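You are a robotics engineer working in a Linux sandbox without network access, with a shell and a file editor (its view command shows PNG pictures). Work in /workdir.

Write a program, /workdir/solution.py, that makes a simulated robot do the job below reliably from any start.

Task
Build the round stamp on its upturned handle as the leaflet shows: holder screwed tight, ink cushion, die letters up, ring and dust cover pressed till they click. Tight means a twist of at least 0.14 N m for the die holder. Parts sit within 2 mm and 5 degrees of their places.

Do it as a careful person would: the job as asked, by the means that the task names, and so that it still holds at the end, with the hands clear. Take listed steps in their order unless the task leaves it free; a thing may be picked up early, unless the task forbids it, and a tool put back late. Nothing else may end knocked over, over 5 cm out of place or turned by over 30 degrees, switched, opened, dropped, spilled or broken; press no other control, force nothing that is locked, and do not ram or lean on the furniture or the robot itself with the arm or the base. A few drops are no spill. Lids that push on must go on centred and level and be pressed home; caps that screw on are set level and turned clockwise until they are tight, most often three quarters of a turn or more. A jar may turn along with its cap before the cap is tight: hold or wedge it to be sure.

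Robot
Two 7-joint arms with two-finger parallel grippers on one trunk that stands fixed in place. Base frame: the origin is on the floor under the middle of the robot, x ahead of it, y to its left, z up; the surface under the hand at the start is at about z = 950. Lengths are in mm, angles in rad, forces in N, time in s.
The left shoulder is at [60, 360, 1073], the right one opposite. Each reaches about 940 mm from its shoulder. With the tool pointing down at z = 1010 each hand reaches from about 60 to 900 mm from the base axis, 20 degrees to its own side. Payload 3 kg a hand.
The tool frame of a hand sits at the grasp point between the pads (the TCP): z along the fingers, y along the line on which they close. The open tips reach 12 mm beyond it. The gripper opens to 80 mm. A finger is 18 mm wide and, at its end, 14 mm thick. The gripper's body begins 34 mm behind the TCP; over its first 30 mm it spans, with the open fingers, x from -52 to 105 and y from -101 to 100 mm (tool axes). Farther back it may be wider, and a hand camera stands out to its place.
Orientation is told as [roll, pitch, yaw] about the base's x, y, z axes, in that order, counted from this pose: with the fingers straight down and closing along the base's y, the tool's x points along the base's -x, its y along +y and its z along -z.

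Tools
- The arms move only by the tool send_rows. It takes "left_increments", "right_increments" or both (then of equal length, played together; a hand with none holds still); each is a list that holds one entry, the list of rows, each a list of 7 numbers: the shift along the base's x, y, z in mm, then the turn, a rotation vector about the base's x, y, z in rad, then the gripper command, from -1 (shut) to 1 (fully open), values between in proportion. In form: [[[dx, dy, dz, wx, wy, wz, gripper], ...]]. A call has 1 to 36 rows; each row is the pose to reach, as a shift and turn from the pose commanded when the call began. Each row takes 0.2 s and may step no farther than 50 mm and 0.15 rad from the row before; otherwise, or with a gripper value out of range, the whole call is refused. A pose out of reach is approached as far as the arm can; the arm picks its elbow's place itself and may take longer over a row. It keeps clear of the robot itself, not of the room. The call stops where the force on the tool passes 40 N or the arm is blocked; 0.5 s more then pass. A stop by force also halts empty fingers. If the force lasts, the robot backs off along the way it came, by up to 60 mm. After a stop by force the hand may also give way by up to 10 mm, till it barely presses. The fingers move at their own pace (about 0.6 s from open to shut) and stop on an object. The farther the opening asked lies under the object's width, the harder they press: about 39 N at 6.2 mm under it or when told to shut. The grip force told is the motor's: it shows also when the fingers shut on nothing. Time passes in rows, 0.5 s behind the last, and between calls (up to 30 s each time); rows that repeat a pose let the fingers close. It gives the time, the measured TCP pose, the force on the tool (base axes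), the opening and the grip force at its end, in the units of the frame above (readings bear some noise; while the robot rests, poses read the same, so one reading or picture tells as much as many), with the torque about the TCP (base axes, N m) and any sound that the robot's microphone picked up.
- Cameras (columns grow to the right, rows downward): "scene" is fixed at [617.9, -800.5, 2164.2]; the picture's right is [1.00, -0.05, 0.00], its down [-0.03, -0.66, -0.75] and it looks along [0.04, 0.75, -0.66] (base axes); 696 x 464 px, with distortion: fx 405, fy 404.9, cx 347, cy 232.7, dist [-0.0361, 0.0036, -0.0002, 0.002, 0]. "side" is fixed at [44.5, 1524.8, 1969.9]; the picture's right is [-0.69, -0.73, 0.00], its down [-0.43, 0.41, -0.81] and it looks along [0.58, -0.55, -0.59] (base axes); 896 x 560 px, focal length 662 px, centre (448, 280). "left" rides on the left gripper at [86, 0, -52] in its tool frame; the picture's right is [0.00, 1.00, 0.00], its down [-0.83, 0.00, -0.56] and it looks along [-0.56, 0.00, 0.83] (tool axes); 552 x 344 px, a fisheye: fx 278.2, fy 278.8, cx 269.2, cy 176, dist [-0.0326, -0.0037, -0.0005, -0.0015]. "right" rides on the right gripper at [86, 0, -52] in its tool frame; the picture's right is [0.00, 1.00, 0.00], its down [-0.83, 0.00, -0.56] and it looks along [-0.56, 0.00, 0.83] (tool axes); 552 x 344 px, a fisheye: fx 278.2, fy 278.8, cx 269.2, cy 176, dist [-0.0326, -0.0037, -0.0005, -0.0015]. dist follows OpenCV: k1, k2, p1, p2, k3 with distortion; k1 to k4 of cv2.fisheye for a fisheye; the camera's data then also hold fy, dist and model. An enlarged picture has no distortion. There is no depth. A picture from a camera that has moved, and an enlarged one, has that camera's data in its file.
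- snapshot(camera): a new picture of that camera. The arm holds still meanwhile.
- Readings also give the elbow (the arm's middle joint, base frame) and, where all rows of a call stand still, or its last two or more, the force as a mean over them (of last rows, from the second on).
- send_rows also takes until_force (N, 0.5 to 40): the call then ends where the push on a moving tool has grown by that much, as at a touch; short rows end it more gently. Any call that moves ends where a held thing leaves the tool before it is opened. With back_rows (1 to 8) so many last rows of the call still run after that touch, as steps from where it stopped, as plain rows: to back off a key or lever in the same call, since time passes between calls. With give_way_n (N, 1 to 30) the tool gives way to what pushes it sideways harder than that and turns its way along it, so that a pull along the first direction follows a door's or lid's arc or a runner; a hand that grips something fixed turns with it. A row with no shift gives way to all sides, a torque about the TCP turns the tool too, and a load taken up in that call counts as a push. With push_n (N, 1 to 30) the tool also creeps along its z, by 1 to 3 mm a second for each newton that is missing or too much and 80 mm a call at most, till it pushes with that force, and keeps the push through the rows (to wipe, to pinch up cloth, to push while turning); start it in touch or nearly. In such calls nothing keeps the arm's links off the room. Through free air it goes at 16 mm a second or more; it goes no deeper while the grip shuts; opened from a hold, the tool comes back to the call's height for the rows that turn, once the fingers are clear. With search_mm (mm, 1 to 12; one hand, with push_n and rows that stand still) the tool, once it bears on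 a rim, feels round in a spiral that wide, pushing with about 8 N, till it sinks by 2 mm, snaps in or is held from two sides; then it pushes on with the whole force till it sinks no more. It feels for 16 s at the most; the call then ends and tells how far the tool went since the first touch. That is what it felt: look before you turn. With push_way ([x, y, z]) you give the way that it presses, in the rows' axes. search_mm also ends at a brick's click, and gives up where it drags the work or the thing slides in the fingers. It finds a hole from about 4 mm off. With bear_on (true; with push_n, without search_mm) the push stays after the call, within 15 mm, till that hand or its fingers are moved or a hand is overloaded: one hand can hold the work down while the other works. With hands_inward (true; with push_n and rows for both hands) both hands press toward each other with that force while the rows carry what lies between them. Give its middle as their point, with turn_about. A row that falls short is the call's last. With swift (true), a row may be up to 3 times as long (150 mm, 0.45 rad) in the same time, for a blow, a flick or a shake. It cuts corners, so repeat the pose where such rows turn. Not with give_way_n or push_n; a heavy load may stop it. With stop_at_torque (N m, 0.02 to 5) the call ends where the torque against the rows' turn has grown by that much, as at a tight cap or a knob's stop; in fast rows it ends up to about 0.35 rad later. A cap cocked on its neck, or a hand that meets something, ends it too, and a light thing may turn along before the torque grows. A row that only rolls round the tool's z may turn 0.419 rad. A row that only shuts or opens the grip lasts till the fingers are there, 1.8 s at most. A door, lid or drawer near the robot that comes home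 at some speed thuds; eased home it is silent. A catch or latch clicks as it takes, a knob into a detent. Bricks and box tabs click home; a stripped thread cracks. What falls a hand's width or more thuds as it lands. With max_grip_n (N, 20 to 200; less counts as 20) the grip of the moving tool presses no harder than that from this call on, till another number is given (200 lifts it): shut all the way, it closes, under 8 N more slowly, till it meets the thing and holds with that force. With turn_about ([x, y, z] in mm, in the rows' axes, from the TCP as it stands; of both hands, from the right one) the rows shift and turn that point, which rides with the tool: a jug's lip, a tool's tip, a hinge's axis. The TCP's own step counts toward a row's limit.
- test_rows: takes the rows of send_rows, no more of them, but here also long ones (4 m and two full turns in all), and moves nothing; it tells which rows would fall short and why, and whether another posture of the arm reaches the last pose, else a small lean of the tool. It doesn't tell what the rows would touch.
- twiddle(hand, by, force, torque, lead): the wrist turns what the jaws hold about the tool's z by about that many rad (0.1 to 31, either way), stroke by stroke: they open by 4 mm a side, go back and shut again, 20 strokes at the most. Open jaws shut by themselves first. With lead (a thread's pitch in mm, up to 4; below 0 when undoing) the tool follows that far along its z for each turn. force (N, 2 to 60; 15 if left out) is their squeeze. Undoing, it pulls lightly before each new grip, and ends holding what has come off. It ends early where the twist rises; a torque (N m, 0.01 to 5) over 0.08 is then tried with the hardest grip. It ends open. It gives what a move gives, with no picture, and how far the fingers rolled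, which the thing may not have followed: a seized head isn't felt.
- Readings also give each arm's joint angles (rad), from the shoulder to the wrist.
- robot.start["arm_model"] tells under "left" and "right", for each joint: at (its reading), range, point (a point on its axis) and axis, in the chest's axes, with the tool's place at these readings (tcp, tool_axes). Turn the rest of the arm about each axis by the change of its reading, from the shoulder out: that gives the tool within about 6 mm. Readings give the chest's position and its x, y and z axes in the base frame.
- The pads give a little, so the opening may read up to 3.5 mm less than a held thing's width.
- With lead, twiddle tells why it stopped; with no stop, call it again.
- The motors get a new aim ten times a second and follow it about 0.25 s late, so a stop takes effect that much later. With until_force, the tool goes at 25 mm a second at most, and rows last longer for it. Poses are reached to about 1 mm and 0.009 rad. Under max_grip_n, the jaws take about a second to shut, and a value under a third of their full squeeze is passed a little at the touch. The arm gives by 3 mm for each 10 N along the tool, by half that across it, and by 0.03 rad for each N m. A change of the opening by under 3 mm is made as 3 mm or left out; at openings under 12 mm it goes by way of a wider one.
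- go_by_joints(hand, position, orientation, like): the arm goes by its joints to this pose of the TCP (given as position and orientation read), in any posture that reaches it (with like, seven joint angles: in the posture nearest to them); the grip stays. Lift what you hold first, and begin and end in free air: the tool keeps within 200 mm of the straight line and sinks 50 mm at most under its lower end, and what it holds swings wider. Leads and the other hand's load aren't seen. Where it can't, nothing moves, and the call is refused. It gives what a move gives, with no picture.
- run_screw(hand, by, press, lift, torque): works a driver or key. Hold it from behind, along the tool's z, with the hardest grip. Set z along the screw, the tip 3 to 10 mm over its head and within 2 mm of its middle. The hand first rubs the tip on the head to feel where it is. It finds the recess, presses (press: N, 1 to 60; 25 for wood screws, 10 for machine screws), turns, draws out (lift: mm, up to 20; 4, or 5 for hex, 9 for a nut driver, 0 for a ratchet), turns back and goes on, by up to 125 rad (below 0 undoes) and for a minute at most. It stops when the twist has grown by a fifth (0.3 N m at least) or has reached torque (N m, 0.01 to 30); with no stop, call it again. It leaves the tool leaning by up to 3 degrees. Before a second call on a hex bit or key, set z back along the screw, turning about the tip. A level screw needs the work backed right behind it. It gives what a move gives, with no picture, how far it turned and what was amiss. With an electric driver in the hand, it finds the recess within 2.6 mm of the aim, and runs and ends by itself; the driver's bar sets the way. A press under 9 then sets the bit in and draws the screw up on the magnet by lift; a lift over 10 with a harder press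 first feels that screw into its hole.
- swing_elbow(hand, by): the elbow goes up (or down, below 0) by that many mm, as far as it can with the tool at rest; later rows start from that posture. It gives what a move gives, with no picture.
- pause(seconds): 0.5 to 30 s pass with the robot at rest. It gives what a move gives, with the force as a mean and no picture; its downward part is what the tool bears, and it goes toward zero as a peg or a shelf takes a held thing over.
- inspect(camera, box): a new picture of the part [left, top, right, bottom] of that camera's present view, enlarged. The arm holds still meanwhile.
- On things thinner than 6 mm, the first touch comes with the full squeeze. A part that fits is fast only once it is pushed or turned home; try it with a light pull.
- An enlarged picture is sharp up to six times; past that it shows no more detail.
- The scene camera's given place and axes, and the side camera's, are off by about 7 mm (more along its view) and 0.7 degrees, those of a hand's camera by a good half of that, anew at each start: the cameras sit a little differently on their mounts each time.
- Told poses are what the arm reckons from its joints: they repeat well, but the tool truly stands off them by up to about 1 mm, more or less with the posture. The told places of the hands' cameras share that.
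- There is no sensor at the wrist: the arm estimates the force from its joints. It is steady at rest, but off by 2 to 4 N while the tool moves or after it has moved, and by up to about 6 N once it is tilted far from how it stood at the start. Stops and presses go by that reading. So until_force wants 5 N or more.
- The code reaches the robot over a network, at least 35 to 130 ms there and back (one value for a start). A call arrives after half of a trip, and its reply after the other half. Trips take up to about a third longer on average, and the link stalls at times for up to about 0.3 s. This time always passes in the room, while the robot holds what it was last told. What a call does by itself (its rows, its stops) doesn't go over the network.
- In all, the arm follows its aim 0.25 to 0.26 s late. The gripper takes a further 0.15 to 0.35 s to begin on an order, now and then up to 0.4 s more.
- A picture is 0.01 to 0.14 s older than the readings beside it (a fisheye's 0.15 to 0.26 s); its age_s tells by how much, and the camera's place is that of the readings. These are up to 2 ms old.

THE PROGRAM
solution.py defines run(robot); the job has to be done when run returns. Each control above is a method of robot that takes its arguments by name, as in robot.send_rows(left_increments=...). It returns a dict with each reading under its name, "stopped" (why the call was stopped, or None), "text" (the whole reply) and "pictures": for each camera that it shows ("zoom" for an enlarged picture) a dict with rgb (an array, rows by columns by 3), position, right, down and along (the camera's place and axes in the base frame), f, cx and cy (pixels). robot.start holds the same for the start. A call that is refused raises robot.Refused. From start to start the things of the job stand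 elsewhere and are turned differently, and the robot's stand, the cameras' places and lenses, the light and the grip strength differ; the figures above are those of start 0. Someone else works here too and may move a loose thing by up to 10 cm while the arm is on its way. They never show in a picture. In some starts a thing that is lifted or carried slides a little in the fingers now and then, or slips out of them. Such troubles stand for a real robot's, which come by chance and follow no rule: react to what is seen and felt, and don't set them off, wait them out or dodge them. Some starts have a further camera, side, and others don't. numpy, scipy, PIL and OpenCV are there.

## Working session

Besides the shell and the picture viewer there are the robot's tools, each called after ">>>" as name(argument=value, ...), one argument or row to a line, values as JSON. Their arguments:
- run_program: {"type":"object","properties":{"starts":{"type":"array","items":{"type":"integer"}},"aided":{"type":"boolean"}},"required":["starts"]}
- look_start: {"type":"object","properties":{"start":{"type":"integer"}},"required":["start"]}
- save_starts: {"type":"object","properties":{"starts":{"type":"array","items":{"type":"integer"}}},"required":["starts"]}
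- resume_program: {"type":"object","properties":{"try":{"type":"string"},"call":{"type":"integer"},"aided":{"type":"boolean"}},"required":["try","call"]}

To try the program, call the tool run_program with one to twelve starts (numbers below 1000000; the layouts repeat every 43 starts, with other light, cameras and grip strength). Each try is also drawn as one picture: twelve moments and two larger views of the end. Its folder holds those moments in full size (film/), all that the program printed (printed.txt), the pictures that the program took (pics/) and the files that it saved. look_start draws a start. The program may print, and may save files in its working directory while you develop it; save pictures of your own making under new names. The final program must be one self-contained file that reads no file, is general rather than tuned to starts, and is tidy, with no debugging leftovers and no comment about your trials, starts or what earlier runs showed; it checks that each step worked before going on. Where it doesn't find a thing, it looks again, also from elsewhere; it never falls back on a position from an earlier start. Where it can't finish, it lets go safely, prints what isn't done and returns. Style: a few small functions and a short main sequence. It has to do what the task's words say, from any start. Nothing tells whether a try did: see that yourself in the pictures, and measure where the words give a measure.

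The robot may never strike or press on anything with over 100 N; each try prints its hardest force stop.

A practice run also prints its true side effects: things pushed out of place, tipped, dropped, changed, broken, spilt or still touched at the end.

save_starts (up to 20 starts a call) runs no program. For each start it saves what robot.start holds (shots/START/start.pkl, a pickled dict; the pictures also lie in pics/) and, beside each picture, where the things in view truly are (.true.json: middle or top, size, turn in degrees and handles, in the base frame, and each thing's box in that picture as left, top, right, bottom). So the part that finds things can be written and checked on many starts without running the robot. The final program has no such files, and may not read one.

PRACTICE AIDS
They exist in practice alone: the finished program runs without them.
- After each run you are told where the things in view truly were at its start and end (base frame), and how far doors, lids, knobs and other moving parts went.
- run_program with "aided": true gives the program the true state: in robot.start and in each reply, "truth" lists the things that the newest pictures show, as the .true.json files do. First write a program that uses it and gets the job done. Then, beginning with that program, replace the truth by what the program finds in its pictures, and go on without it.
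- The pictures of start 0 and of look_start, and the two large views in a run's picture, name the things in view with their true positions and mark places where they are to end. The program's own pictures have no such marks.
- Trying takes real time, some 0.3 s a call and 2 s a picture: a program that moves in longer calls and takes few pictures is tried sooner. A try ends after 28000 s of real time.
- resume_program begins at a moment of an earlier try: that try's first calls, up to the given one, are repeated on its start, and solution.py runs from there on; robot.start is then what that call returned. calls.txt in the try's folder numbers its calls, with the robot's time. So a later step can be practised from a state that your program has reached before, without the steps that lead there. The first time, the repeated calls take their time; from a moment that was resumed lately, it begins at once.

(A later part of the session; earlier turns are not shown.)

```bash
cd /workdir; cat > tab.py <<'E'
import json,pickle,glob,os
def things(s):
    T={}
    for f in glob.glob(f'shots/{s}/pics/*.true.json'):
        for t in json.load(open(f))['things']: T.setdefault(t['name'],t)
    return T
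if __name__=='__main__':
  for s in range(48):
    if not os.path.exists(f'shots/{s}'): continue
    T=things(s); S=pickle.load(open(f'shots/{s}/start.pkl','rb'))
    print(s,'L',S['left_position'],'R',S['right_position'],'side' in S['pictures'], S['pictures']['scene']['position'], S['pictures']['scene']['f'],S['pictures']['right']['f'],S['pictures']['right']['rgb'].shape, S['chest position'])
    for n in ['stamp parts board','stamp handle','die holder','ink cushion','rubber die','retaining ring','dust cover','round stamp leaflet']:
        t=T.get(n)
        print('   ',n.ljust(20),t and (t['centre'],t['size'],t['yaw'],t['tilt'],t['foot_top_z']))
E
python3 tab.py | head -150
```

```text
0 L [621.3, 189.9, 1210.5] R [493.1, -201.9, 1201.2] True [ 617.9 -800.5 2164.2] 405.0 278.2 (344, 552, 3) [-0.1, -0.1, 1073.1]
    stamp parts board    ([726.0, -150.0, 960.0], [240.0, 170.0, 20.0], -94.0, 0, [950.0, 970.0])
    stamp handle         ([686.0, 52.0, 982.0], [46.0, 46.0, 64.0], -61.0, 0, [950.0, 1014.0])
    die holder           ([640.0, -55.0, 970.0], [54.0, 54.0, 24.0], 42.0, 17, [947.0, 993.0])
    ink cushion          ([686.0, -147.0, 973.0], [38.0, 38.0, 7.0], -94.0, 0, [970.0, 977.0])
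    rubber die           ([680.0, -227.0, 974.0], [38.0, 38.0, 9.0], -94.0, 0, [970.0, 979.0])
    retaining ring       ([761.0, -87.0, 966.0], [54.0, 54.0, 15.0], -136.0, 0, [959.0, 974.0])
    dust cover           ([812.0, -223.0, 966.0], [54.0, 54.0, 18.0], 42.0, 17, [947.0, 986.0])
    round stamp leaflet  ([751.0, 329.0, 1083.0], [420.0, 193.0, 265.0], -92.0, 0, [950.0, 1215.0])
1 L [460.3, 312.8, 1283.2] R [584.5, -198.7, 1205.2] True [1280.9 -298.2 1959.4] 414.1 278.2 (344, 552, 3) [0.0, -0.1, 1073.0]
    stamp parts board    ([626.0, -2.0, 960.0], [240.0, 170.0, 20.0], -82.0, 0, [950.0, 970.0])
    stamp handle         ([577.0, 231.0, 982.0], [46.0, 46.0, 64.0], -90.0, 0, [950.0, 1014.0])
    die holder           ([634.0, 132.0, 969.0], [54.0, 54.0, 24.0], 123.0, 15, [948.0, 990.0])
    ink cushion          ([586.0, -8.0, 973.0], [38.0, 38.0, 7.0], -82.0, 0, [970.0, 977.0])
    rubber die           ([597.0, -87.0, 974.0], [38.0, 38.0, 9.0], -82.0, 0, [970.0, 979.0])
    retaining ring       ([713.0, -120.0, 963.0], [54.0, 54.0, 15.0], -167.0, 13, [949.0, 978.0])
    dust cover           ([542.0, 102.0, 966.0], [54.0, 54.0, 18.0], -60.0, 15, [949.0, 982.0])
    round stamp leaflet  None
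2 L [580.7, 319.3, 1235.9] R [513.3, -167.6, 1289.9] True [ -67.5    4.2 1517.5] 321.3 278.2 (344, 552, 3) [0.1, 0.0, 1072.9]
    stamp parts board    ([621.0, -91.0, 960.0], [240.0, 170.0, 20.0], -90.0, 0, [950.0, 970.0])
    stamp handle         ([582.0, 164.0, 982.0], [46.0, 46.0, 64.0], -113.0, 0, [950.0, 1014.0])
    die holder           ([616.0, 19.0, 971.0], [54.0, 54.0, 24.0], 124.0, 0, [959.0, 983.0])
    ink cushion          ([581.0, -91.0, 973.0], [38.0, 38.0, 7.0], -90.0, 0, [970.0, 977.0])
    rubber die           ([581.0, -171.0, 974.0], [38.0, 38.0, 9.0], -90.0, 0, [970.0, 979.0])
    retaining ring       ([708.0, -3.0, 966.0], [54.0, 54.0, 15.0], 18.0, 20, [948.0, 984.0])
    dust cover           ([687.0, -130.0, 968.0], [54.0, 54.0, 18.0], 142.0, 0, [959.0, 976.0])
    round stamp leaflet  ([693.0, 520.0, 1083.0], [420.0, 193.0, 265.0], -92.0, 0, [950.0, 1215.0])
3 L [456.3, 309.8, 1278.9] R [595.2, -240.6, 1221.0] True [1306.7 -192.7 2154.3] 401.2 278.2 (344, 552, 3) [-0.1, -0.2, 1073.0]
    stamp parts board    ([665.0, 0.0, 960.0], [240.0, 170.0, 20.0], -90.0, 0, [950.0, 970.0])
    stamp handle         ([676.0, 225.0, 982.0], [46.0, 46.0, 64.0], -83.0, 0, [950.0, 1014.0])
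    die holder           ([570.0, 87.0, 969.0], [54.0, 54.0, 24.0], 24.0, 16, [948.0, 990.0])
    ink cushion          ([625.0, 0.0, 973.0], [38.0, 38.0, 7.0], -90.0, 0, [970.0, 977.0])
    rubber die           ([625.0, -80.0, 974.0], [38.0, 38.0, 9.0], -90.0, 0, [970.0, 979.0])
    retaining ring       ([736.0, -91.0, 966.0], [54.0, 54.0, 15.0], 155.0, 0, [959.0, 974.0])
    dust cover           ([659.0, 126.0, 966.0], [54.0, 54.0, 18.0], 88.0, 17, [950.0, 983.0])
    round stamp leaflet  None
4 L [503.6, 191.5, 1277.3] R [552.9, -187.7, 1269.0] True [-210.5 -174.5 1894.8] 446.4 278.2 (344, 552, 3) [0.0, 0.2, 1073.1]
    stamp parts board    ([619.0, -116.0, 960.0], [240.0, 170.0, 20.0], -85.0, 0, [950.0, 970.0])
    stamp handle         ([600.0, 113.0, 982.0], [46.0, 46.0, 64.0], -116.0, 0, [950.0, 1014.0])
    die holder           ([545.0, -3.0, 971.0], [54.0, 54.0, 24.0], -127.0, 0, [959.0, 984.0])
    ink cushion          ([579.0, -120.0, 973.0], [38.0, 38.0, 7.0], -85.0, 0, [970.0, 977.0])
    rubber die           ([586.0, -199.0, 974.0], [38.0, 38.0, 9.0], -85.0, 0, [970.0, 979.0])
    retaining ring       ([705.0, -71.0, 965.0], [54.0, 54.0, 15.0], 18.0, 18, [948.0, 982.0])
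    dust cover           ([663.0, -212.0, 968.0], [54.0, 54.0, 18.0], 27.0, 0, [959.0, 976.0])
    round stamp leaflet  ([680.0, 374.0, 1083.0], [420.0, 193.0, 265.0], -92.0, 0, [950.0, 1215.0])
5 L [517.2, 290.7, 1242.9] R [596.0, -194.3, 1299.5] True [ 980.  -765.9 2075.5] 448.1 278.2 (344, 552, 3) [-0.2, 0.3, 1073.0]
    stamp parts board    ([620.0, -59.0, 960.0], [240.0, 170.0, 20.0], -95.0, 0, [950.0, 970.0])
    stamp handle         ([574.0, 124.0, 982.0], [46.0, 46.0, 64.0], -115.0, 0, [950.0, 1014.0])
    die holder           ([615.0, 33.0, 971.0], [54.0, 54.0, 24.0], 94.0, 0, [959.0, 983.0])
    ink cushion          ([580.0, -56.0, 973.0], [38.0, 38.0, 7.0], -95.0, 0, [970.0, 977.0])
    rubber die           ([573.0, -135.0, 974.0], [38.0, 38.0, 9.0], -95.0, 0, [970.0, 979.0])
    retaining ring       ([708.0, 38.0, 964.0], [54.0, 54.0, 15.0], 32.0, 16, [950.0, 979.0])
    dust cover           ([709.0, -107.0, 966.0], [54.0, 54.0, 18.0], -43.0, 16, [947.0, 985.0])
    round stamp leaflet  ([675.0, 487.0, 1083.0], [420.0, 193.0, 265.0], -87.0, 0, [950.0, 1215.0])
6 L [637.2, 229.4, 1268.7] R [460.3, -152.3, 1240.0] True [ -69.6   -1.7 1526.4] 347.5 278.2 (344, 552, 3) [-0.0, 0.1, 1073.2]
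    stamp parts board    ([674.0, -92.0, 960.0], [240.0, 170.0, 20.0], -96.0, 0, [950.0, 970.0])
    stamp handle         ([660.0, 110.0, 982.0], [46.0, 46.0, 64.0], -75.0, 0, [950.0, 1014.0])
    die holder           ([675.0, 15.0, 971.0], [54.0, 54.0, 24.0], 6.0, 0, [959.0, 983.0])
    ink cushion          ([635.0, -88.0, 973.0], [38.0, 38.0, 7.0], -96.0, 0, [970.0, 977.0])
    rubber die           ([626.0, -168.0, 974.0], [38.0, 38.0, 9.0], -96.0, 0, [970.0, 979.0])
    retaining ring       ([757.0, -49.0, 966.0], [54.0, 54.0, 15.0], -82.0, 0, [959.0, 974.0])
    dust cover           ([743.0, -211.0, 965.0], [54.0, 54.0, 18.0], 23.0, 13, [948.0, 982.0])
    round stamp leaflet  ([770.0, 383.0, 1083.0], [420.0, 193.0, 265.0], -92.0, 0, [950.0, 1215.0])
7 L [462.0, 283.2, 1216.0] R [478.3, -80.1, 1245.2] True [1294.6  157.5 2307. ] 404.9 278.2 (344, 552, 3) [-0.1, -0.2, 1072.9]
    stamp parts board    ([729.0, 22.0, 960.0], [240.0, 170.0, 20.0], -90.0, 0, [950.0, 970.0])
    stamp handle         ([700.0, 265.0, 982.0], [46.0, 46.0, 64.0], -61.0, 0, [950.0, 1014.0])
    die holder           ([688.0, 102.0, 971.0], [54.0, 54.0, 24.0], -90.0, 0, [959.0, 983.0])
    ink cushion          ([689.0, 22.0, 973.0], [38.0, 38.0, 7.0], -90.0, 0, [970.0, 977.0])
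    rubber die           ([689.0, -58.0, 974.0], [38.0, 38.0, 9.0], -90.0, 0, [970.0, 979.0])
    retaining ring       ([758.0, 134.0, 966.0], [54.0, 54.0, 15.0], -176.0, 0, [959.0, 974.0])
    dust cover           ([774.0, 17.0, 968.0], [54.0, 54.0, 18.0], 97.0, 0, [959.0, 976.0])
    round stamp leaflet  None
8 L [582.7, 343.7, 1254.9] R [527.3, -142.8, 1235.6] True [1290.2  -99.3 2117.6] 384.6 278.2 (344, 552, 3) [-0.1, -0.1, 1072.9]
    stamp parts board    ([621.0, -5.0, 960.0], [240.0, 170.0, 20.0], -95.0, 0, [950.0, 970.0])
    stamp handle         ([629.0, 213.0, 982.0], [46.0, 46.0, 64.0], -94.0, 0, [950.0, 1014.0])
    die holder           ([592.0, 131.0, 968.0], [54.0, 54.0, 24.0], -148.0, 15, [947.0, 990.0])
    ink cushion          ([581.0, -2.0, 973.0], [38.0, 38.0, 7.0], -95.0, 0, [970.0, 977.0])
    rubber die           ([574.0, -81.0, 974.0], [38.0, 38.0, 9.0], -95.0, 0, [970.0, 979.0])
    retaining ring       ([677.0, 106.0, 966.0], [54.0, 54.0, 15.0], 109.0, 0, [959.0, 974.0])
    dust cover           ([653.0, -116.0, 968.0], [54.0, 54.0, 18.0], -146.0, 0, [959.0, 976.0])
    round stamp leaflet  ([680.0, 507.0, 1083.0], [420.0, 193.0, 265.0], -81.0, 0, [950.0, 1215.0])
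9 L [570.0, 337.9, 1285.6] R [518.1, -124.1, 1231.5] True [ -68.6    6.4 1529.6] 338.0 278.2 (344, 552, 3) [-0.2, -0.1, 1072.8]
    stamp parts board    ([715.0, 0.0, 960.0], [240.0, 170.0, 20.0], -90.0, 0, [950.0, 970.0])
    stamp handle         ([718.0, 211.0, 982.0], [46.0, 46.0, 64.0], -81.0, 0, [950.0, 1014.0])
    die holder           ([753.0, -9.0, 971.0], [54.0, 54.0, 24.0], -36.0, 0, [959.0, 983.0])
    ink cushion          ([675.0, 0.0, 973.0], [38.0, 38.0, 7.0], -90.0, 0, [970.0, 977.0])
    rubber die           ([675.0, -80.0, 974.0], [38.0, 38.0, 9.0], -90.0, 0, [970.0, 979.0])
    retaining ring       ([803.0, 99.0, 965.0], [54.0, 54.0, 15.0], 55.0, 16, [947.0, 982.0])
    dust cover           ([742.0, -112.0, 968.0], [54.0, 54.0, 18.0], 108.0, 0, [959.0, 976.0])
    round stamp leaflet  ([778.0, 569.0, 1083.0], [420.0, 193.0, 265.0], -92.0, 0, [950.0, 1215.0])
10 L [459.5, 331.5, 1249.8] R [515.7, -121.9, 1304.2] True [1379.6 -151.5 2031.1] 406.6 278.2 (344, 552, 3) [-0.1, -0.1, 1073.0]
    stamp parts board    ([715.0, 0.0, 960.0], [240.0, 170.0, 20.0], -90.0, 0, [950.0, 970.0])
    stamp handle         ([722.0, 220.0, 982.0], [46.0, 46.0, 64.0], -54.0, 0, [950.0, 1014.0])
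    die holder           ([666.0, 130.0, 969.0], [54.0, 54.0, 24.0], -18.0, 15, [948.0, 990.0])
    ink cushion          ([675.0, 0.0, 973.0], [38.0, 38.0, 7.0], -90.0, 0, [970.0, 977.0])
    rubber die           ([675.0, -80.0, 974.0], [38.0, 38.0, 9.0], -90.0, 0, [970.0, 979.0])
    retaining ring       ([758.0, 63.0, 966.0], [54.0, 54.0, 15.0], -168.0, 0, [959.0, 974.0])
    dust cover           ([807.0, -12.0, 966.0], [54.0, 54.0, 18.0], 83.0, 17, [949.0, 983.0])
    round stamp leaflet  None
11 L [608.9, 232.9, 1248.0] R [603.8, -262.6, 1262.8] True [1423.  -280.7 2104.2] 349.6 278.2 (344, 552, 3) [-0.2, 0.0, 1073.0]
    stamp parts board    ([723.0, -108.0, 960.0], [240.0, 170.0, 20.0], -95.0, 0, [950.0, 970.0])
    stamp handle         ([723.0, 136.0, 982.0], [46.0, 46.0, 64.0], -118.0, 0, [950.0, 1014.0])
    die holder           ([800.0, -78.0, 971.0], [54.0, 54.0, 24.0], -112.0, 0, [959.0, 983.0])
    ink cushion          ([683.0, -105.0, 973.0], [38.0, 38.0, 7.0], -95.0, 0, [970.0, 977.0])
    rubber die           ([676.0, -184.0, 974.0], [38.0, 38.0, 9.0], -95.0, 0, [970.0, 979.0])
    retaining ring       ([803.0, -230.0, 963.0], [54.0, 54.0, 15.0], 6.0, 12, [948.0, 978.0])
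    dust cover           ([797.0, -153.0, 968.0], [54.0, 54.0, 18.0], 180.0, 0, [959.0, 976.0])
    round stamp leaflet  ([779.0, 423.0, 1083.0], [420.0, 193.0, 265.0], -103.0, 0, [950.0, 1215.0])
12 L [529.4, 230.0, 1301.5] R [590.7, -268.6, 1253.4] True [ 106.  -358.6 1911.6] 405.2 278.2 (344, 552, 3) [0.2, -0.1, 1073.1]
    stamp parts board    ([736.0, -104.0, 960.0], [240.0, 170.0, 20.0], -85.0, 0, [950.0, 970.0])
    stamp handle         ([732.0, 124.0, 982.0], [46.0, 46.0, 64.0], -95.0, 0, [950.0, 1014.0])
    die holder           ([769.0, 33.0, 968.0], [54.0, 54.0, 24.0], 157.0, 14, [948.0, 989.0])
    ink cushion          ([696.0, -108.0, 973.0], [38.0, 38.0, 7.0], -85.0, 0, [970.0, 977.0])
    rubber die           ([704.0, -188.0, 974.0], [38.0, 38.0, 9.0], -85.0, 0, [970.0, 979.0])
    retaining ring       ([797.0, -154.0, 966.0], [54.0, 54.0, 15.0], -12.0, 0, [959.0, 974.0])
    dust cover           ([656.0, 9.0, 965.0], [54.0, 54.0, 18.0], -139.0, 14, [949.0, 981.0])
    round stamp leaflet  ([774.0, 387.0, 1083.0], [420.0, 193.0, 265.0], -93.0, 0, [950.0, 1215.0])
13 L [566.6, 390.8, 1228.9] R [475.3, -97.0, 1272.4] True [ -69.7    1.6 1526. ] 297.1 278.2 (344, 552, 3) [-0.1, 0.1, 1073.0]
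    stamp parts board    ([665.0, -42.0, 960.0], [240.0, 170.0, 20.0], -94.0, 0, [950.0, 970.0])
    stamp handle         ([686.0, 187.0, 982.0], [46.0, 46.0, 64.0], -97.0, 0, [950.0, 1014.0])
    die holder           ([669.0, 53.0, 971.0], [54.0, 54.0, 24.0], 173.0, 0, [959.0, 983.0])
    ink cushion          ([625.0, -39.0, 973.0], [38.0, 38.0, 7.0], -94.0, 0, [970.0, 977.0])
    rubber die           ([619.0, -119.0, 974.0], [38.0, 38.0, 9.0], -94.0, 0, [970.0, 979.0])
    retaining ring       ([749.0, 67.0, 964.0], [54.0, 54.0, 15.0], -130.0, 14, [950.0, 978.0])
    dust cover           ([738.0, -43.0, 968.0], [54.0, 54.0, 18.0], 53.0, 0, [959.0, 976.0])
    round stamp leaflet  ([744.0, 459.0, 1083.0], [420.0, 193.0, 265.0], -96.0, 0, [950.0, 1215.0])
14 L [474.5, 200.4, 1233.7] R [536.3, -265.7, 1309.1] True [-7.1500e+01  4.0000e-01  1.5217e+03] 337.1 278.2 (344, 552, 3) [0.0, -0.0, 1072.9]
    stamp parts board    ([665.0, -100.0, 960.0], [240.0, 170.0, 20.0], -90.0, 0, [950.0, 970.0])
    stamp handle         ([626.0, 121.0, 982.0], [46.0, 46.0, 64.0], -121.0, 0, [950.0, 1014.0])
    die holder           ([571.0, 13.0, 969.0], [54.0, 54.0, 24.0], 0.0, 16, [950.0, 988.0])
    ink cushion          ([625.0, -100.0, 973.0], [38.0, 38.0, 7.0], -90.0, 0, [970.0, 977.0])
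    rubber die           ([625.0, -180.0, 974.0], [38.0, 38.0, 9.0], -90.0, 0, [970.0, 979.0])
    retaining ring       ([753.0, -113.0, 966.0], [54.0, 54.0, 15.0], -10.0, 19, [949.0, 983.0])
    dust cover           ([713.0, 27.0, 966.0], [54.0, 54.0, 18.0], 11.0, 17, [949.0, 983.0])
    round stamp leaflet  ([733.0, 428.0, 1083.0], [420.0, 193.0, 265.0], -90.0, 0, [950.0, 1215.0])
15 L [514.0, 175.1, 1216.4] R [505.4, -160.8, 1277.8] True [ 803.9 -725.2 2251. ] 383.5 278.2 (344, 552, 3) [0.2, 0.0, 1073.1]
    stamp parts board    ([685.0, -116.0, 960.0], [240.0, 170.0, 20.0], -87.0, 0, [950.0, 970.0])
    stamp handle         ([673.0, 125.0, 982.0], [46.0, 46.0, 64.0], -70.0, 0, [950.0, 1014.0])
    die holder           ([567.0, 34.0, 962.0], [54.0, 54.0, 24.0], -85.0, 0, [950.0, 974.0])
    ink cushion          ([645.0, -118.0, 973.0], [38.0, 38.0, 7.0], -87.0, 0, [970.0, 977.0])
    rubber die           ([649.0, -197.0, 974.0], [38.0, 38.0, 9.0], -87.0, 0, [970.0, 979.0])
    retaining ring       ([761.0, -10.0, 965.0], [54.0, 54.0, 15.0], 173.0, 17, [947.0, 983.0])
    dust cover           ([758.0, -221.0, 966.0], [54.0, 54.0, 18.0], -88.0, 18, [947.0, 986.0])
    round stamp leaflet  ([720.0, 467.0, 1083.0], [420.0, 193.0, 265.0], -96.0, 0, [950.0, 1215.0])
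16 L [517.7, 318.1, 1268.3] R [599.2, -135.7, 1201.4] True [1581.5   62.2 1997.9] 393.6 278.2 (344, 552, 3) [-0.0, -0.0, 1072.8]
    stamp parts board    ([610.0, 53.0, 960.0], [240.0, 170.0, 20.0], -89.0, 0, [950.0, 970.0])
    stamp handle         ([619.0, 296.0, 982.0], [46.0, 46.0, 64.0], -118.0, 0, [950.0, 1014.0])
    die holder           ([526.0, 161.0, 971.0], [54.0, 54.0, 24.0], 74.0, 0, [959.0, 983.0])
    ink cushion          ([570.0, 52.0, 973.0], [38.0, 38.0, 7.0], -89.0, 0, [970.0, 977.0])
    rubber die           ([572.0, -28.0, 974.0], [38.0, 38.0, 9.0], -89.0, 0, [970.0, 979.0])Traceback (most recent call last):
  File "/workdir/tab.py", line 14, in <module>
    print('   ',n.ljust(20),t and (t['centre'],t['size'],t['yaw'],t['tilt'],t['foot_top_z']))
    ~~~~~^^^^^^^^^^^^^^^^^^^^^^^^^^^^^^^^^^^^^^^^^^^^^^^^^^^^^^^^^^^^^^^^^^^^^^^^^^^^^^^^^^^^
BrokenPipeError: [Errno 32] Broken pipe
```

```bash
cd /workdir; cat > tab2.py <<'E'
from tab import *
import numpy as np
for s in range(48):
    T=things(s); S=pickle.load(open(f'shots/{s}/start.pkl','rb'))
    b=T['stamp parts board']; c=np.array(b['centre'][:2]); a=np.radians(b['yaw']+90)
    R=np.array([[np.cos(a),np.sin(a)],[-np.sin(a),np.cos(a)]])
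    o=f"{s:2d} B({c[0]:.0f},{c[1]:.0f},{b['yaw']+90:.0f}) "
    for n in ['stamp handle','die holder','ink cushion','rubber die','retaining ring','dust cover']:
        t=T.get(n)
        if t is None: o+=' None'; continue
        p=R@(np.array(t['centre'][:2])-c)
        o+=f" {n.split()[1][:4]}({p[0]:.0f},{p[1]:.0f},{t['centre'][2]:.0f},t{t['tilt']})"
        if n=='rubber die': o+=f"y{t['yaw']-b['yaw']}"
    l=T.get('round stamp leaflet'); h=T['stamp handle']
    o+=f" H{h['centre'][:2]} L{l and l['centre'][:2]} {'side' in S['pictures']}"
    print(o)
E
python3 tab2.py
```

```text
 0 B(726,-150,-4)  hand(-54,199,982,t0) hold(-92,89,970,t17) cush(-40,0,973,t0) die(-41,-80,974,t0)y0.0 ring(31,65,966,t0) cove(91,-67,966,t17) H[686.0, 52.0] L[751.0, 329.0] True
 1 B(626,-2,8)  hand(-16,238,982,t0) hold(27,132,969,t15) cush(-40,-0,973,t0) die(-41,-80,974,t0)y0.0 ring(70,-129,963,t13) cove(-69,115,966,t15) H[577.0, 231.0] LNone True
 2 B(621,-91,0)  hand(-39,255,982,t0) hold(-5,110,971,t0) cush(-40,0,973,t0) die(-40,-80,974,t0)y0.0 ring(87,88,966,t20) cove(66,-39,968,t0) H[582.0, 164.0] L[693.0, 520.0] True
 3 B(665,0,0)  hand(11,225,982,t0) hold(-95,87,969,t16) cush(-40,0,973,t0) die(-40,-80,974,t0)y0.0 ring(71,-91,966,t0) cove(-6,126,966,t17) H[676.0, 225.0] LNone True
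 4 B(619,-116,5)  hand(1,230,982,t0) hold(-64,119,971,t0) cush(-40,-0,973,t0) die(-40,-80,974,t0)y0.0 ring(90,37,965,t18) cove(35,-99,968,t0) H[600.0, 113.0] L[680.0, 374.0] True
 5 B(620,-59,-5)  hand(-62,178,982,t0) hold(-13,91,971,t0) cush(-40,-0,973,t0) die(-40,-80,974,t0)y0.0 ring(79,104,964,t16) cove(93,-40,966,t16) H[574.0, 124.0] L[675.0, 487.0] True
 6 B(674,-92,-6)  hand(-35,199,982,t0) hold(-10,107,971,t0) cush(-39,-0,973,t0) die(-40,-81,974,t0)y0.0 ring(78,51,966,t0) cove(81,-111,965,t13) H[660.0, 110.0] L[770.0, 383.0] True
 7 B(729,22,0)  hand(-29,243,982,t0) hold(-41,80,971,t0) cush(-40,0,973,t0) die(-40,-80,974,t0)y0.0 ring(29,112,966,t0) cove(45,-5,968,t0) H[700.0, 265.0] LNone True
 8 B(621,-5,-5)  hand(-11,218,982,t0) hold(-41,133,968,t15) cush(-40,-0,973,t0) die(-40,-80,974,t0)y0.0 ring(46,115,966,t0) cove(42,-108,968,t0) H[629.0, 213.0] L[680.0, 507.0] True
 9 B(715,0,0)  hand(3,211,982,t0) hold(38,-9,971,t0) cush(-40,0,973,t0) die(-40,-80,974,t0)y0.0 ring(88,99,965,t16) cove(27,-112,968,t0) H[718.0, 211.0] L[778.0, 569.0] True
10 B(715,0,0)  hand(7,220,982,t0) hold(-49,130,969,t15) cush(-40,0,973,t0) die(-40,-80,974,t0)y0.0 ring(43,63,966,t0) cove(92,-12,966,t17) H[722.0, 220.0] LNone True
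11 B(723,-108,-5)  hand(-21,243,982,t0) hold(74,37,971,t0) cush(-40,-0,973,t0) die(-40,-80,974,t0)y0.0 ring(90,-115,963,t12) cove(78,-38,968,t0) H[723.0, 136.0] L[779.0, 423.0] True
12 B(736,-104,5)  hand(16,227,982,t0) hold(45,134,968,t14) cush(-40,-0,973,t0) die(-39,-81,974,t0)y0.0 ring(56,-55,966,t0) cove(-70,120,965,t14) H[732.0, 124.0] L[774.0, 387.0] True
13 B(665,-42,-4)  hand(5,230,982,t0) hold(-3,95,971,t0) cush(-40,0,973,t0) die(-41,-80,974,t0)y0.0 ring(76,115,964,t14) cove(73,4,968,t0) H[686.0, 187.0] L[744.0, 459.0] True
14 B(665,-100,0)  hand(-39,221,982,t0) hold(-94,113,969,t16) cush(-40,0,973,t0) die(-40,-80,974,t0)y0.0 ring(88,-13,966,t19) cove(48,127,966,t17) H[626.0, 121.0] L[733.0, 428.0] True
15 B(685,-116,3)  hand(1,241,982,t0) hold(-110,156,962,t0) cush(-40,0,973,t0) die(-40,-79,974,t0)y0.0 ring(81,102,965,t17) cove(67,-109,966,t18) H[673.0, 125.0] L[720.0, 467.0] True
16 B(610,53,1)  hand(13,243,982,t0) hold(-82,109,971,t0) cush(-40,-0,973,t0) die(-39,-80,974,t0)y0.0 ring(67,1,966,t0) cove(92,-87,966,t17) H[619.0, 296.0] L[669.0, 570.0] True
17 B(630,-134,-9)  hand(-77,180,982,t0) hold(-123,93,962,t0) cush(-40,-0,973,t0) die(-40,-80,974,t0)y0.0 ring(58,128,965,t16) cove(73,-30,968,t0) H[582.0, 56.0] L[703.0, 390.0] True
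18 B(739,-105,-2)  hand(-29,221,982,t0) hold(-79,111,971,t0) cush(-40,1,973,t0) die(-41,-79,974,t0)y0.0 ring(20,80,966,t0) cove(59,-101,968,t0) H[718.0, 117.0] L[765.0, 409.0] True
19 B(621,-51,5)  hand(8,216,982,t0) hold(58,130,969,t16) cush(-40,0,973,t0) die(-40,-80,974,t0)y0.0 ring(-26,76,966,t0) cove(82,7,968,t0) H[610.0, 165.0] L[665.0, 454.0] True
20 B(697,40,-8)  hand(-97,173,982,t0) hold(-92,88,969,t17) cush(-39,1,973,t0) die(-40,-79,974,t0)y0.0 ring(47,124,965,t18) cove(60,32,968,t0) H[625.0, 225.0] L[731.0, 523.0] True
21 B(620,-152,3)  hand(11,195,982,t0) hold(-90,133,968,t14) cush(-40,0,973,t0) die(-40,-80,974,t0)y0.0 ring(93,108,963,t13) cove(42,-45,968,t0) H[621.0, 43.0] L[696.0, 383.0] True
22 B(725,-154,1)  hand(-25,222,982,t0) hold(-101,127,968,t13) cush(-40,1,973,t0) die(-39,-79,974,t0)y0.0 ring(80,119,963,t13) cove(88,-23,967,t20) H[696.0, 68.0] L[775.0, 376.0] True
23 B(615,-150,0)  hand(10,246,982,t0) hold(-1,131,969,t15) cush(-40,0,973,t0) die(-40,-80,974,t0)y0.0 ring(45,-26,966,t0) cove(51,-104,968,t0) H[625.0, 96.0] L[678.0, 362.0] True
24 B(689,19,6)  hand(-39,253,982,t0) hold(37,125,970,t19) cush(-40,1,973,t0) die(-41,-79,974,t0)y0.0 ring(70,3,966,t0) cove(57,-99,968,t0) H[624.0, 267.0] LNone True
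25 B(729,-19,9)  hand(33,261,982,t0) hold(10,115,971,t0) cush(-40,0,973,t0) die(-39,-80,974,t0)y0.0 ring(-77,96,966,t0) cove(70,7,968,t0) H[721.0, 244.0] L[757.0, 500.0] True
26 B(711,-5,-1)  hand(-39,234,982,t0) hold(-29,131,969,t15) cush(-40,0,973,t0) die(-41,-80,974,t0)y0.0 ring(90,90,965,t17) cove(98,-100,964,t13) H[676.0, 230.0] L[769.0, 494.0] True
27 B(765,0,0)  hand(-26,212,982,t0) hold(-42,130,969,t15) cush(-40,0,973,t0) die(-40,-80,974,t0)y0.0 ring(97,98,964,t14) cove(30,-100,968,t0) H[739.0, 212.0] L[868.0, 474.0] True
28 B(610,-155,-1)  hand(-26,226,982,t0) hold(-73,95,971,t0) cush(-40,-1,973,t0) die(-40,-81,974,t0)y0.0 ring(87,39,966,t19) cove(76,128,964,t12) H[588.0, 71.0] L[682.0, 343.0] True
29 B(731,26,-4)  hand(-82,205,982,t0) hold(-41,79,971,t0) cush(-40,-1,973,t0) die(-39,-81,974,t0)y0.0 ring(53,85,966,t0) cove(77,-113,965,t14) H[663.0, 236.0] L[787.0, 540.0] True
30 B(624,-24,-6)  hand(-44,184,982,t0) hold(99,-122,968,t14) cush(-40,-0,973,t0) die(-41,-81,974,t0)y0.0 ring(79,105,964,t16) cove(68,-2,968,t0) H[600.0, 164.0] L[678.0, 434.0] True
31 B(715,50,0)  hand(18,189,982,t0) hold(-62,126,970,t18) cush(-40,0,973,t0) die(-40,-80,974,t0)y0.0 ring(81,53,966,t0) cove(35,-64,968,t0) H[733.0, 239.0] LNone True
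32 B(630,63,1)  hand(-3,195,982,t0) hold(-47,99,971,t0) cush(-40,-0,973,t0) die(-39,-80,974,t0)y0.0 ring(53,75,966,t0) cove(65,-125,965,t14) H[624.0, 258.0] L[660.0, 524.0] True
33 B(715,50,0)  hand(-46,181,982,t0) hold(-72,71,971,t0) cush(-40,0,973,t0) die(-40,-80,974,t0)y0.0 ring(85,121,963,t12) cove(73,-84,968,t0) H[669.0, 231.0] L[784.0, 520.0] True
34 B(716,69,5)  hand(-13,186,982,t0) hold(-70,70,971,t0) cush(-40,0,973,t0) die(-40,-80,974,t0)y0.0 ring(78,86,966,t0) cove(93,-43,966,t16) H[687.0, 253.0] L[766.0, 551.0] True
35 B(672,-50,0)  hand(-40,227,982,t0) hold(-64,128,969,t17) cush(-40,0,973,t0) die(-40,-80,974,t0)y0.0 ring(92,113,963,t12) cove(88,-45,967,t20) H[632.0, 177.0] L[762.0, 511.0] True
36 B(664,-57,-2)  hand(6,202,982,t0) hold(-63,126,970,t19) cush(-40,1,973,t0) die(-40,-79,974,t0)y0.0 ring(71,51,966,t0) cove(92,-90,966,t16) H[677.0, 145.0] L[720.0, 522.0] True
37 B(625,-84,-1)  hand(-40,215,982,t0) hold(-44,100,971,t0) cush(-40,0,973,t0) die(-40,-80,974,t0)y0.0 ring(39,74,966,t0) cove(68,-48,968,t0) H[589.0, 132.0] L[670.0, 393.0] TrueTraceback (most recent call last):
  File "/workdir/tab2.py", line 5, in <module>
    b=T['stamp parts board']; c=np.array(b['centre'][:2]); a=np.radians(b['yaw']+90)
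      ~^^^^^^^^^^^^^^^^^^^^^
KeyError: 'stamp parts board'
```

```bash
cd /workdir; python3 -c "
import cv2,numpy as np
ims=[cv2.resize(cv2.imread(f'shots/{s}/pics/000_scene.png'),(522,348)) for s in range(12)]
cv2.imwrite('pics/m_scene.png',np.vstack([np.hstack(ims[i*3:i*3+3]) for i in range(4)]))
ims=[cv2.imread(f'shots/{s}/pics/000_right.png') for s in range(12)]
cv2.imwrite('pics/m_right.png',np.vstack([np.hstack(ims[i*3:i*3+3]) for i in range(4)]))
"
```

```text
(no output)
```

View /workdir/pics/m_scene.png

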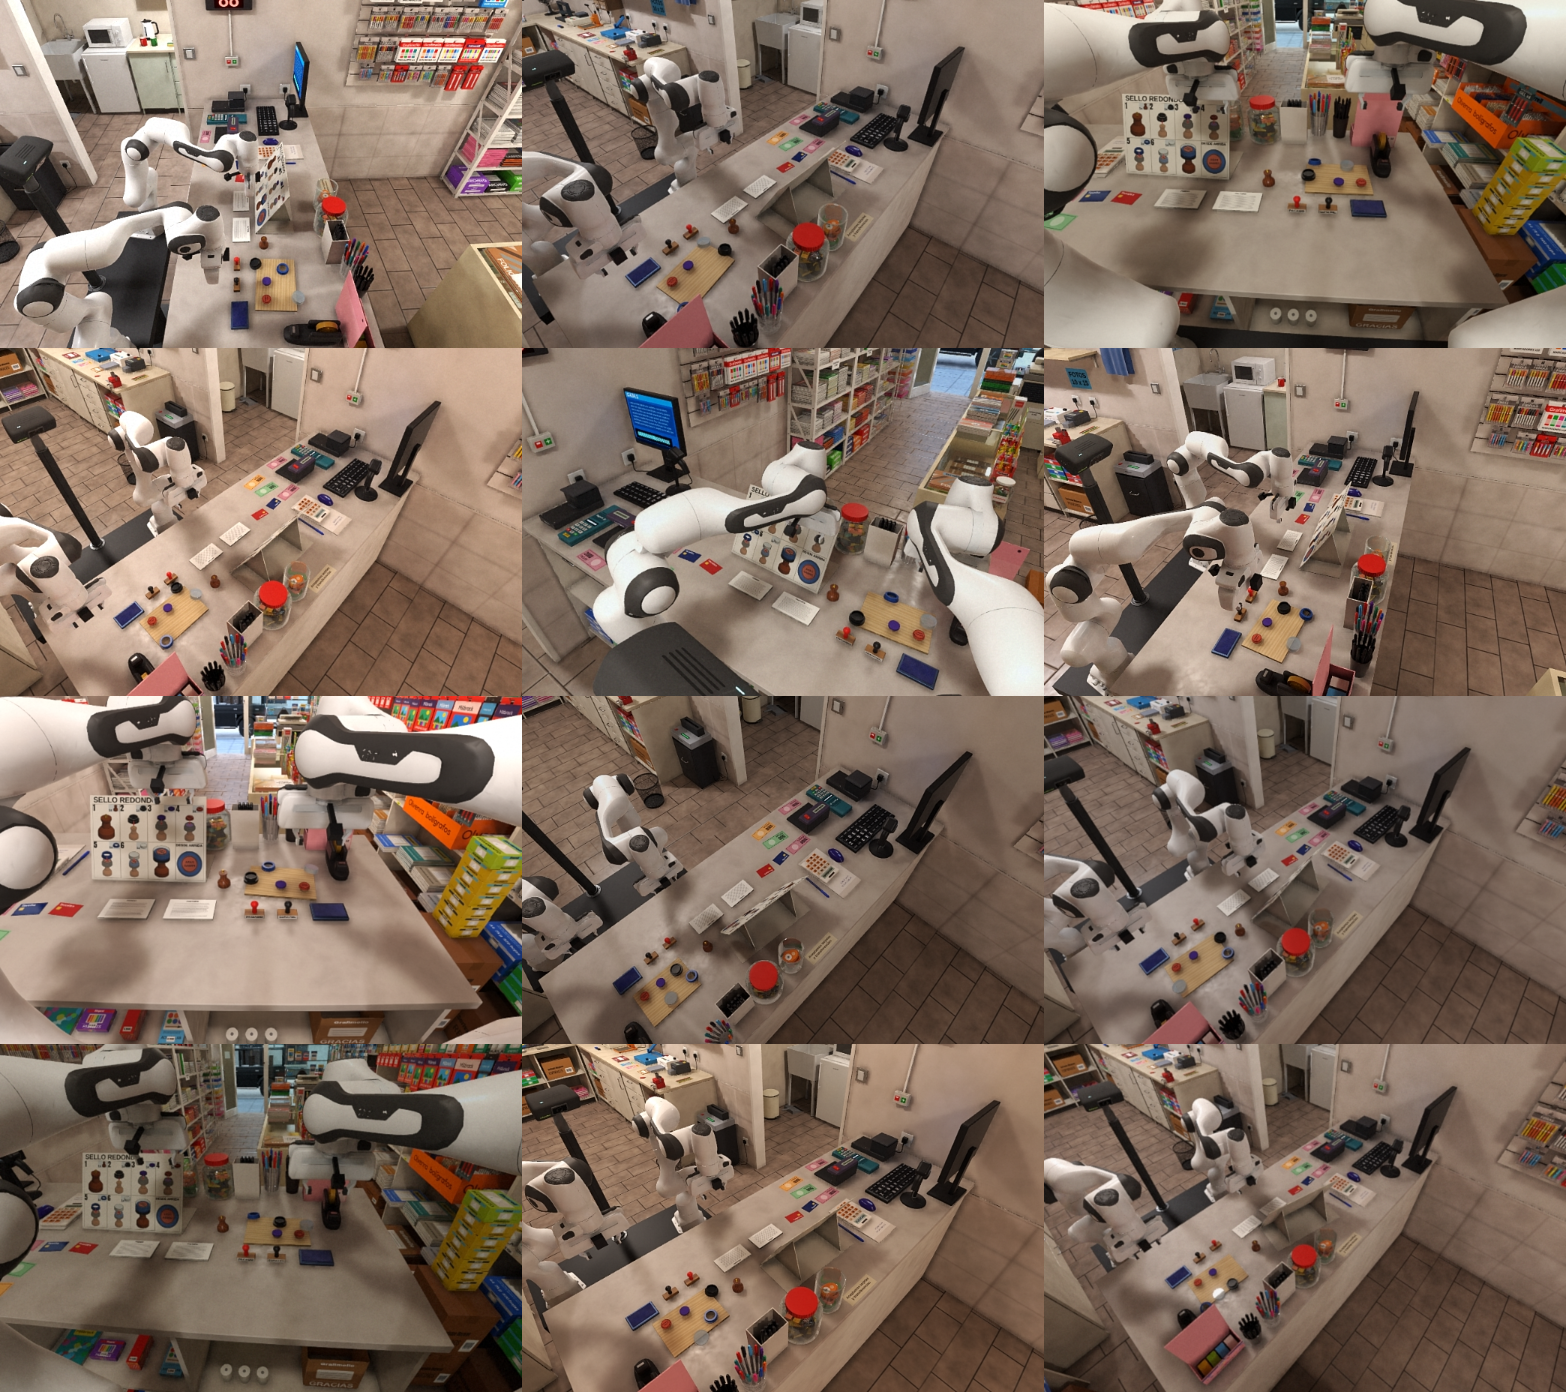

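View /workdir/pics/m_right.png

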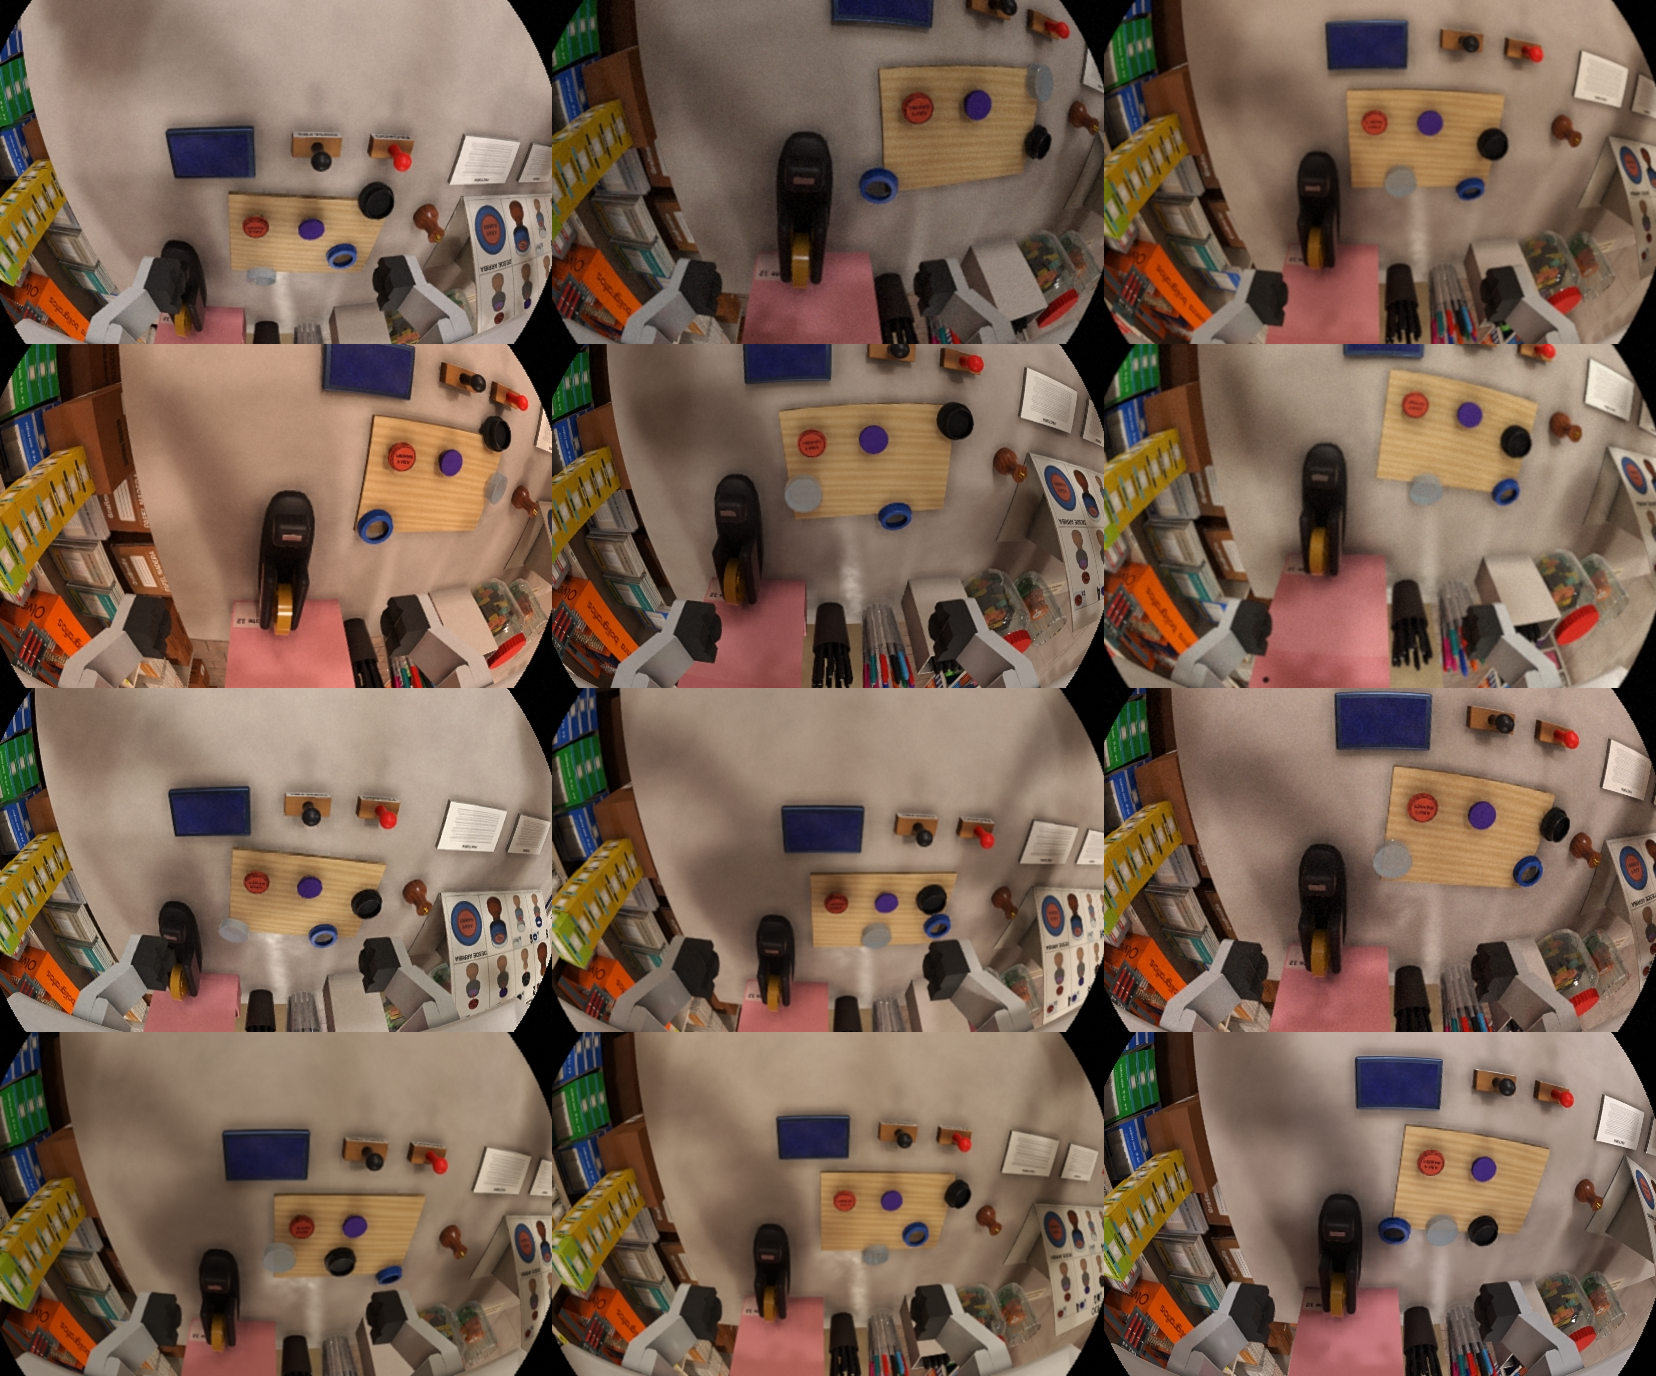

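```bash
cd /workdir; sed -i "s/    b=T\['stamp parts board'\];/    if 'stamp parts board' not in T: print(s,{k:v['centre'] for k,v in T.items()}); continue\n    b=T['stamp parts board'];/" tab2.py; python3 tab2.py | tail -11
```

```text
37 B(625,-84,-1)  hand(-40,215,982,t0) hold(-44,100,971,t0) cush(-40,0,973,t0) die(-40,-80,974,t0)y0.0 ring(39,74,966,t0) cove(68,-48,968,t0) H[589.0, 132.0] L[670.0, 393.0] True
38 {'stamp handle': [643.0, 223.0, 982.0], 'ink cushion': [663.0, 12.0, 973.0], 'rubber die': [650.0, -67.0, 974.0], 'die holder': [657.0, 109.0, 971.0], 'retaining ring': [757.0, -31.0, 966.0], 'dust cover': [738.0, -130.0, 966.0], 'invoice book': [528.0, 300.0, 954.0], 'round stamp leaflet': [754.0, 519.0, 1083.0], 'order book': [528.0, 500.0, 954.0], 'ink pad': [520.0, -130.0, 957.0], 'pagado stamp': [508.0, 100.0, 980.0], 'tape dispenser roll': [840.0, -224.0, 1022.0], 'red jar lid': [966.0, 284.0, 1124.0], 'highlighter': [937.0, 274.0, 1051.0], 'tape dispenser': [795.0, -221.0, 989.0]}
39 B(730,-13,0)  hand(-44,203,982,t0) hold(-44,112,971,t0) cush(-40,0,973,t0) die(-40,-80,974,t0)y0.0 ring(42,7,966,t0) cove(27,-76,968,t0) H[686.0, 190.0] L[747.0, 465.0] True
40 B(666,-44,-3)  hand(5,210,982,t0) hold(88,-132,968,t15) cush(-39,-0,973,t0) die(-39,-80,974,t0)y0.0 ring(33,76,966,t0) cove(-98,123,963,t10) H[682.0, 165.0] L[717.0, 440.0] True
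41 B(691,-71,7)  hand(2,228,982,t0) hold(-46,161,962,t0) cush(-40,-0,973,t0) die(-40,-80,974,t0)y0.0 ring(83,115,963,t13) cove(57,-67,968,t0) H[665.0, 156.0] L[722.0, 459.0] True
42 B(615,50,0)  hand(-2,241,982,t0) hold(91,-24,970,t19) cush(-40,0,973,t0) die(-40,-80,974,t0)y0.0 ring(-75,74,966,t0) cove(98,-95,965,t14) H[613.0, 291.0] L[666.0, 584.0] True
43 B(726,-150,-4)  hand(-54,199,982,t0) hold(-92,89,970,t17) cush(-40,0,973,t0) die(-41,-80,974,t0)y0.0 ring(31,65,966,t0) cove(91,-67,966,t17) H[686.0, 52.0] L[751.0, 329.0] True
44 {'stamp handle': [577.0, 231.0, 982.0], 'ink cushion': [586.0, -8.0, 973.0], 'rubber die': [597.0, -87.0, 974.0], 'die holder': [634.0, 132.0, 969.0], 'retaining ring': [713.0, -120.0, 963.0], 'dust cover': [542.0, 102.0, 966.0], 'invoice book': [478.0, 300.0, 954.0], 'round stamp leaflet': [705.0, 544.0, 1083.0], 'ink pad': [470.0, -130.0, 957.0], 'pagado stamp': [458.0, 100.0, 980.0], 'red jar lid': [916.0, 284.0, 1124.0], 'highlighter': [887.0, 274.0, 1051.0], 'order book': [478.0, 500.0, 954.0]}
45 B(621,-91,0)  hand(-39,255,982,t0) hold(-5,110,971,t0) cush(-40,0,973,t0) die(-40,-80,974,t0)y0.0 ring(87,88,966,t20) cove(66,-39,968,t0) H[582.0, 164.0] L[693.0, 520.0] True
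46 B(665,0,0)  hand(11,225,982,t0) hold(-95,87,969,t16) cush(-40,0,973,t0) die(-40,-80,974,t0)y0.0 ring(71,-91,966,t0) cove(-6,126,966,t17) H[676.0, 225.0] LNone True
47 B(619,-116,5)  hand(1,230,982,t0) hold(-64,119,971,t0) cush(-40,-0,973,t0) die(-40,-80,974,t0)y0.0 ring(90,37,965,t18) cove(35,-99,968,t0) H[600.0, 113.0] L[680.0, 374.0] True
```

```bash
cd /workdir; mkdir -p dev; cat > dev/base.py <<'E'
import numpy as np, cv2, os, pickle, time
from scipy.spatial.transform import Rotation as Rot
R0=np.diag([-1.,1.,-1.])
class Rig:
    def __init__(s,robot):
        s.r=robot; s.last=robot.start; s.truth={}
        s.note(robot.start)
        s.cmd={h:s.pose(h) for h in('left','right')}
        s.g={h:1.0 for h in('left','right')}
    def note(s,rep):
        if 'left_position' in rep: s.last=rep
        tr=rep.get('truth')
        if tr:
            tr=tr['things'] if isinstance(tr,dict) and 'things' in tr else tr
            for t in tr: s.truth[t['name']]=t
        return rep
    def pose(s,h):
        return np.array(s.last[h+'_position'],float), Rot.from_euler('xyz',s.last[h+'_orientation']).as_matrix()@R0
    def move(s,h,p=None,R=None,g=None,step=45,astep=0.14,hold=0,**kw):
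        p0,Ra=s.cmd[h]
        p=p0 if p is None else np.array(p,float); R=Ra if R is None else R
        if g is not None: s.g[h]=g
        w=Rot.from_matrix(R@Ra.T).as_rotvec(); d=p-p0
        n=max(1,int(np.ceil(max(np.linalg.norm(d)/step,np.linalg.norm(w)/astep))))
        rows=[[*(d*(i+1)/n),*(w*(i+1)/n),s.g[h]] for i in range(n)]
        rows+= [rows[-1]]*hold
        rep=s.note(s.r.send_rows(**{h+'_increments':[[[float(x) for x in r] for r in rows]]},**kw))
        s.cmd[h]=(p,R) if not rep['stopped'] else s.pose(h)
        return rep
    def zoom(s,h,pt,half):
        c=s.note(s.r.snapshot(camera=h))['pictures'][h]
        u,v=project(c,pt)
        return s.note(s.r.inspect(camera=h,box=[int(u-half),int(v-half*.62),int(u+half),int(v+half*.62)]))
def project(c,P):
    d=np.array(P,float)-c['position']; x,y,z=d@c['right'],d@c['down'],d@c['along']
    if c.get('model')=='fisheye':
        r=np.hypot(x,y); th=np.arctan2(r,z); k=c['dist']
        t=th*(1+k[0]*th**2+k[1]*th**4+k[2]*th**6+k[3]*th**8)
        return c['cx']+c['f']*t*x/r, c['cy']+c['fy']*t*y/r
    return c['cx']+c['f']*x/z,c['cy']+c.get('fy',c['f'])*y/z
def ori(yaw=0,pitch=0,roll=0):
    return Rot.from_euler('xyz',[roll,pitch,yaw]).as_matrix()@R0
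E
cat dev/base.py > solution.py; cat >> solution.py <<'E'
def run(robot):
    print(os.getcwd(), os.listdir('.'), os.path.exists('/workdir/dev'))
    print(robot.start['truth'])
    g=Rig(robot)
    T={k:np.array(v['centre']) for k,v in g.truth.items()}
    g.move('left',[420,330,1250],ori(0,-0.9))
    rep=g.zoom('left',T['round stamp leaflet'],170)
    print(rep['text'])
    print({k:(v if k!='rgb' else v.shape) for k,v in rep['pictures']['zoom'].items()})
    g.move('left',[350,420,1250],ori())
    for n in ['stamp handle','die holder','ink cushion','rubber die','retaining ring','dust cover']:
        rep=g.move('right',T[n]+[0,0,80],ori())
        print(n,rep['text'],rep.keys(),rep['pictures'].keys())
        g.zoom('right',T[n],90)
        g.move('right',T[n]+[0,0,130],ori())
E
```

```text
(no output)
```

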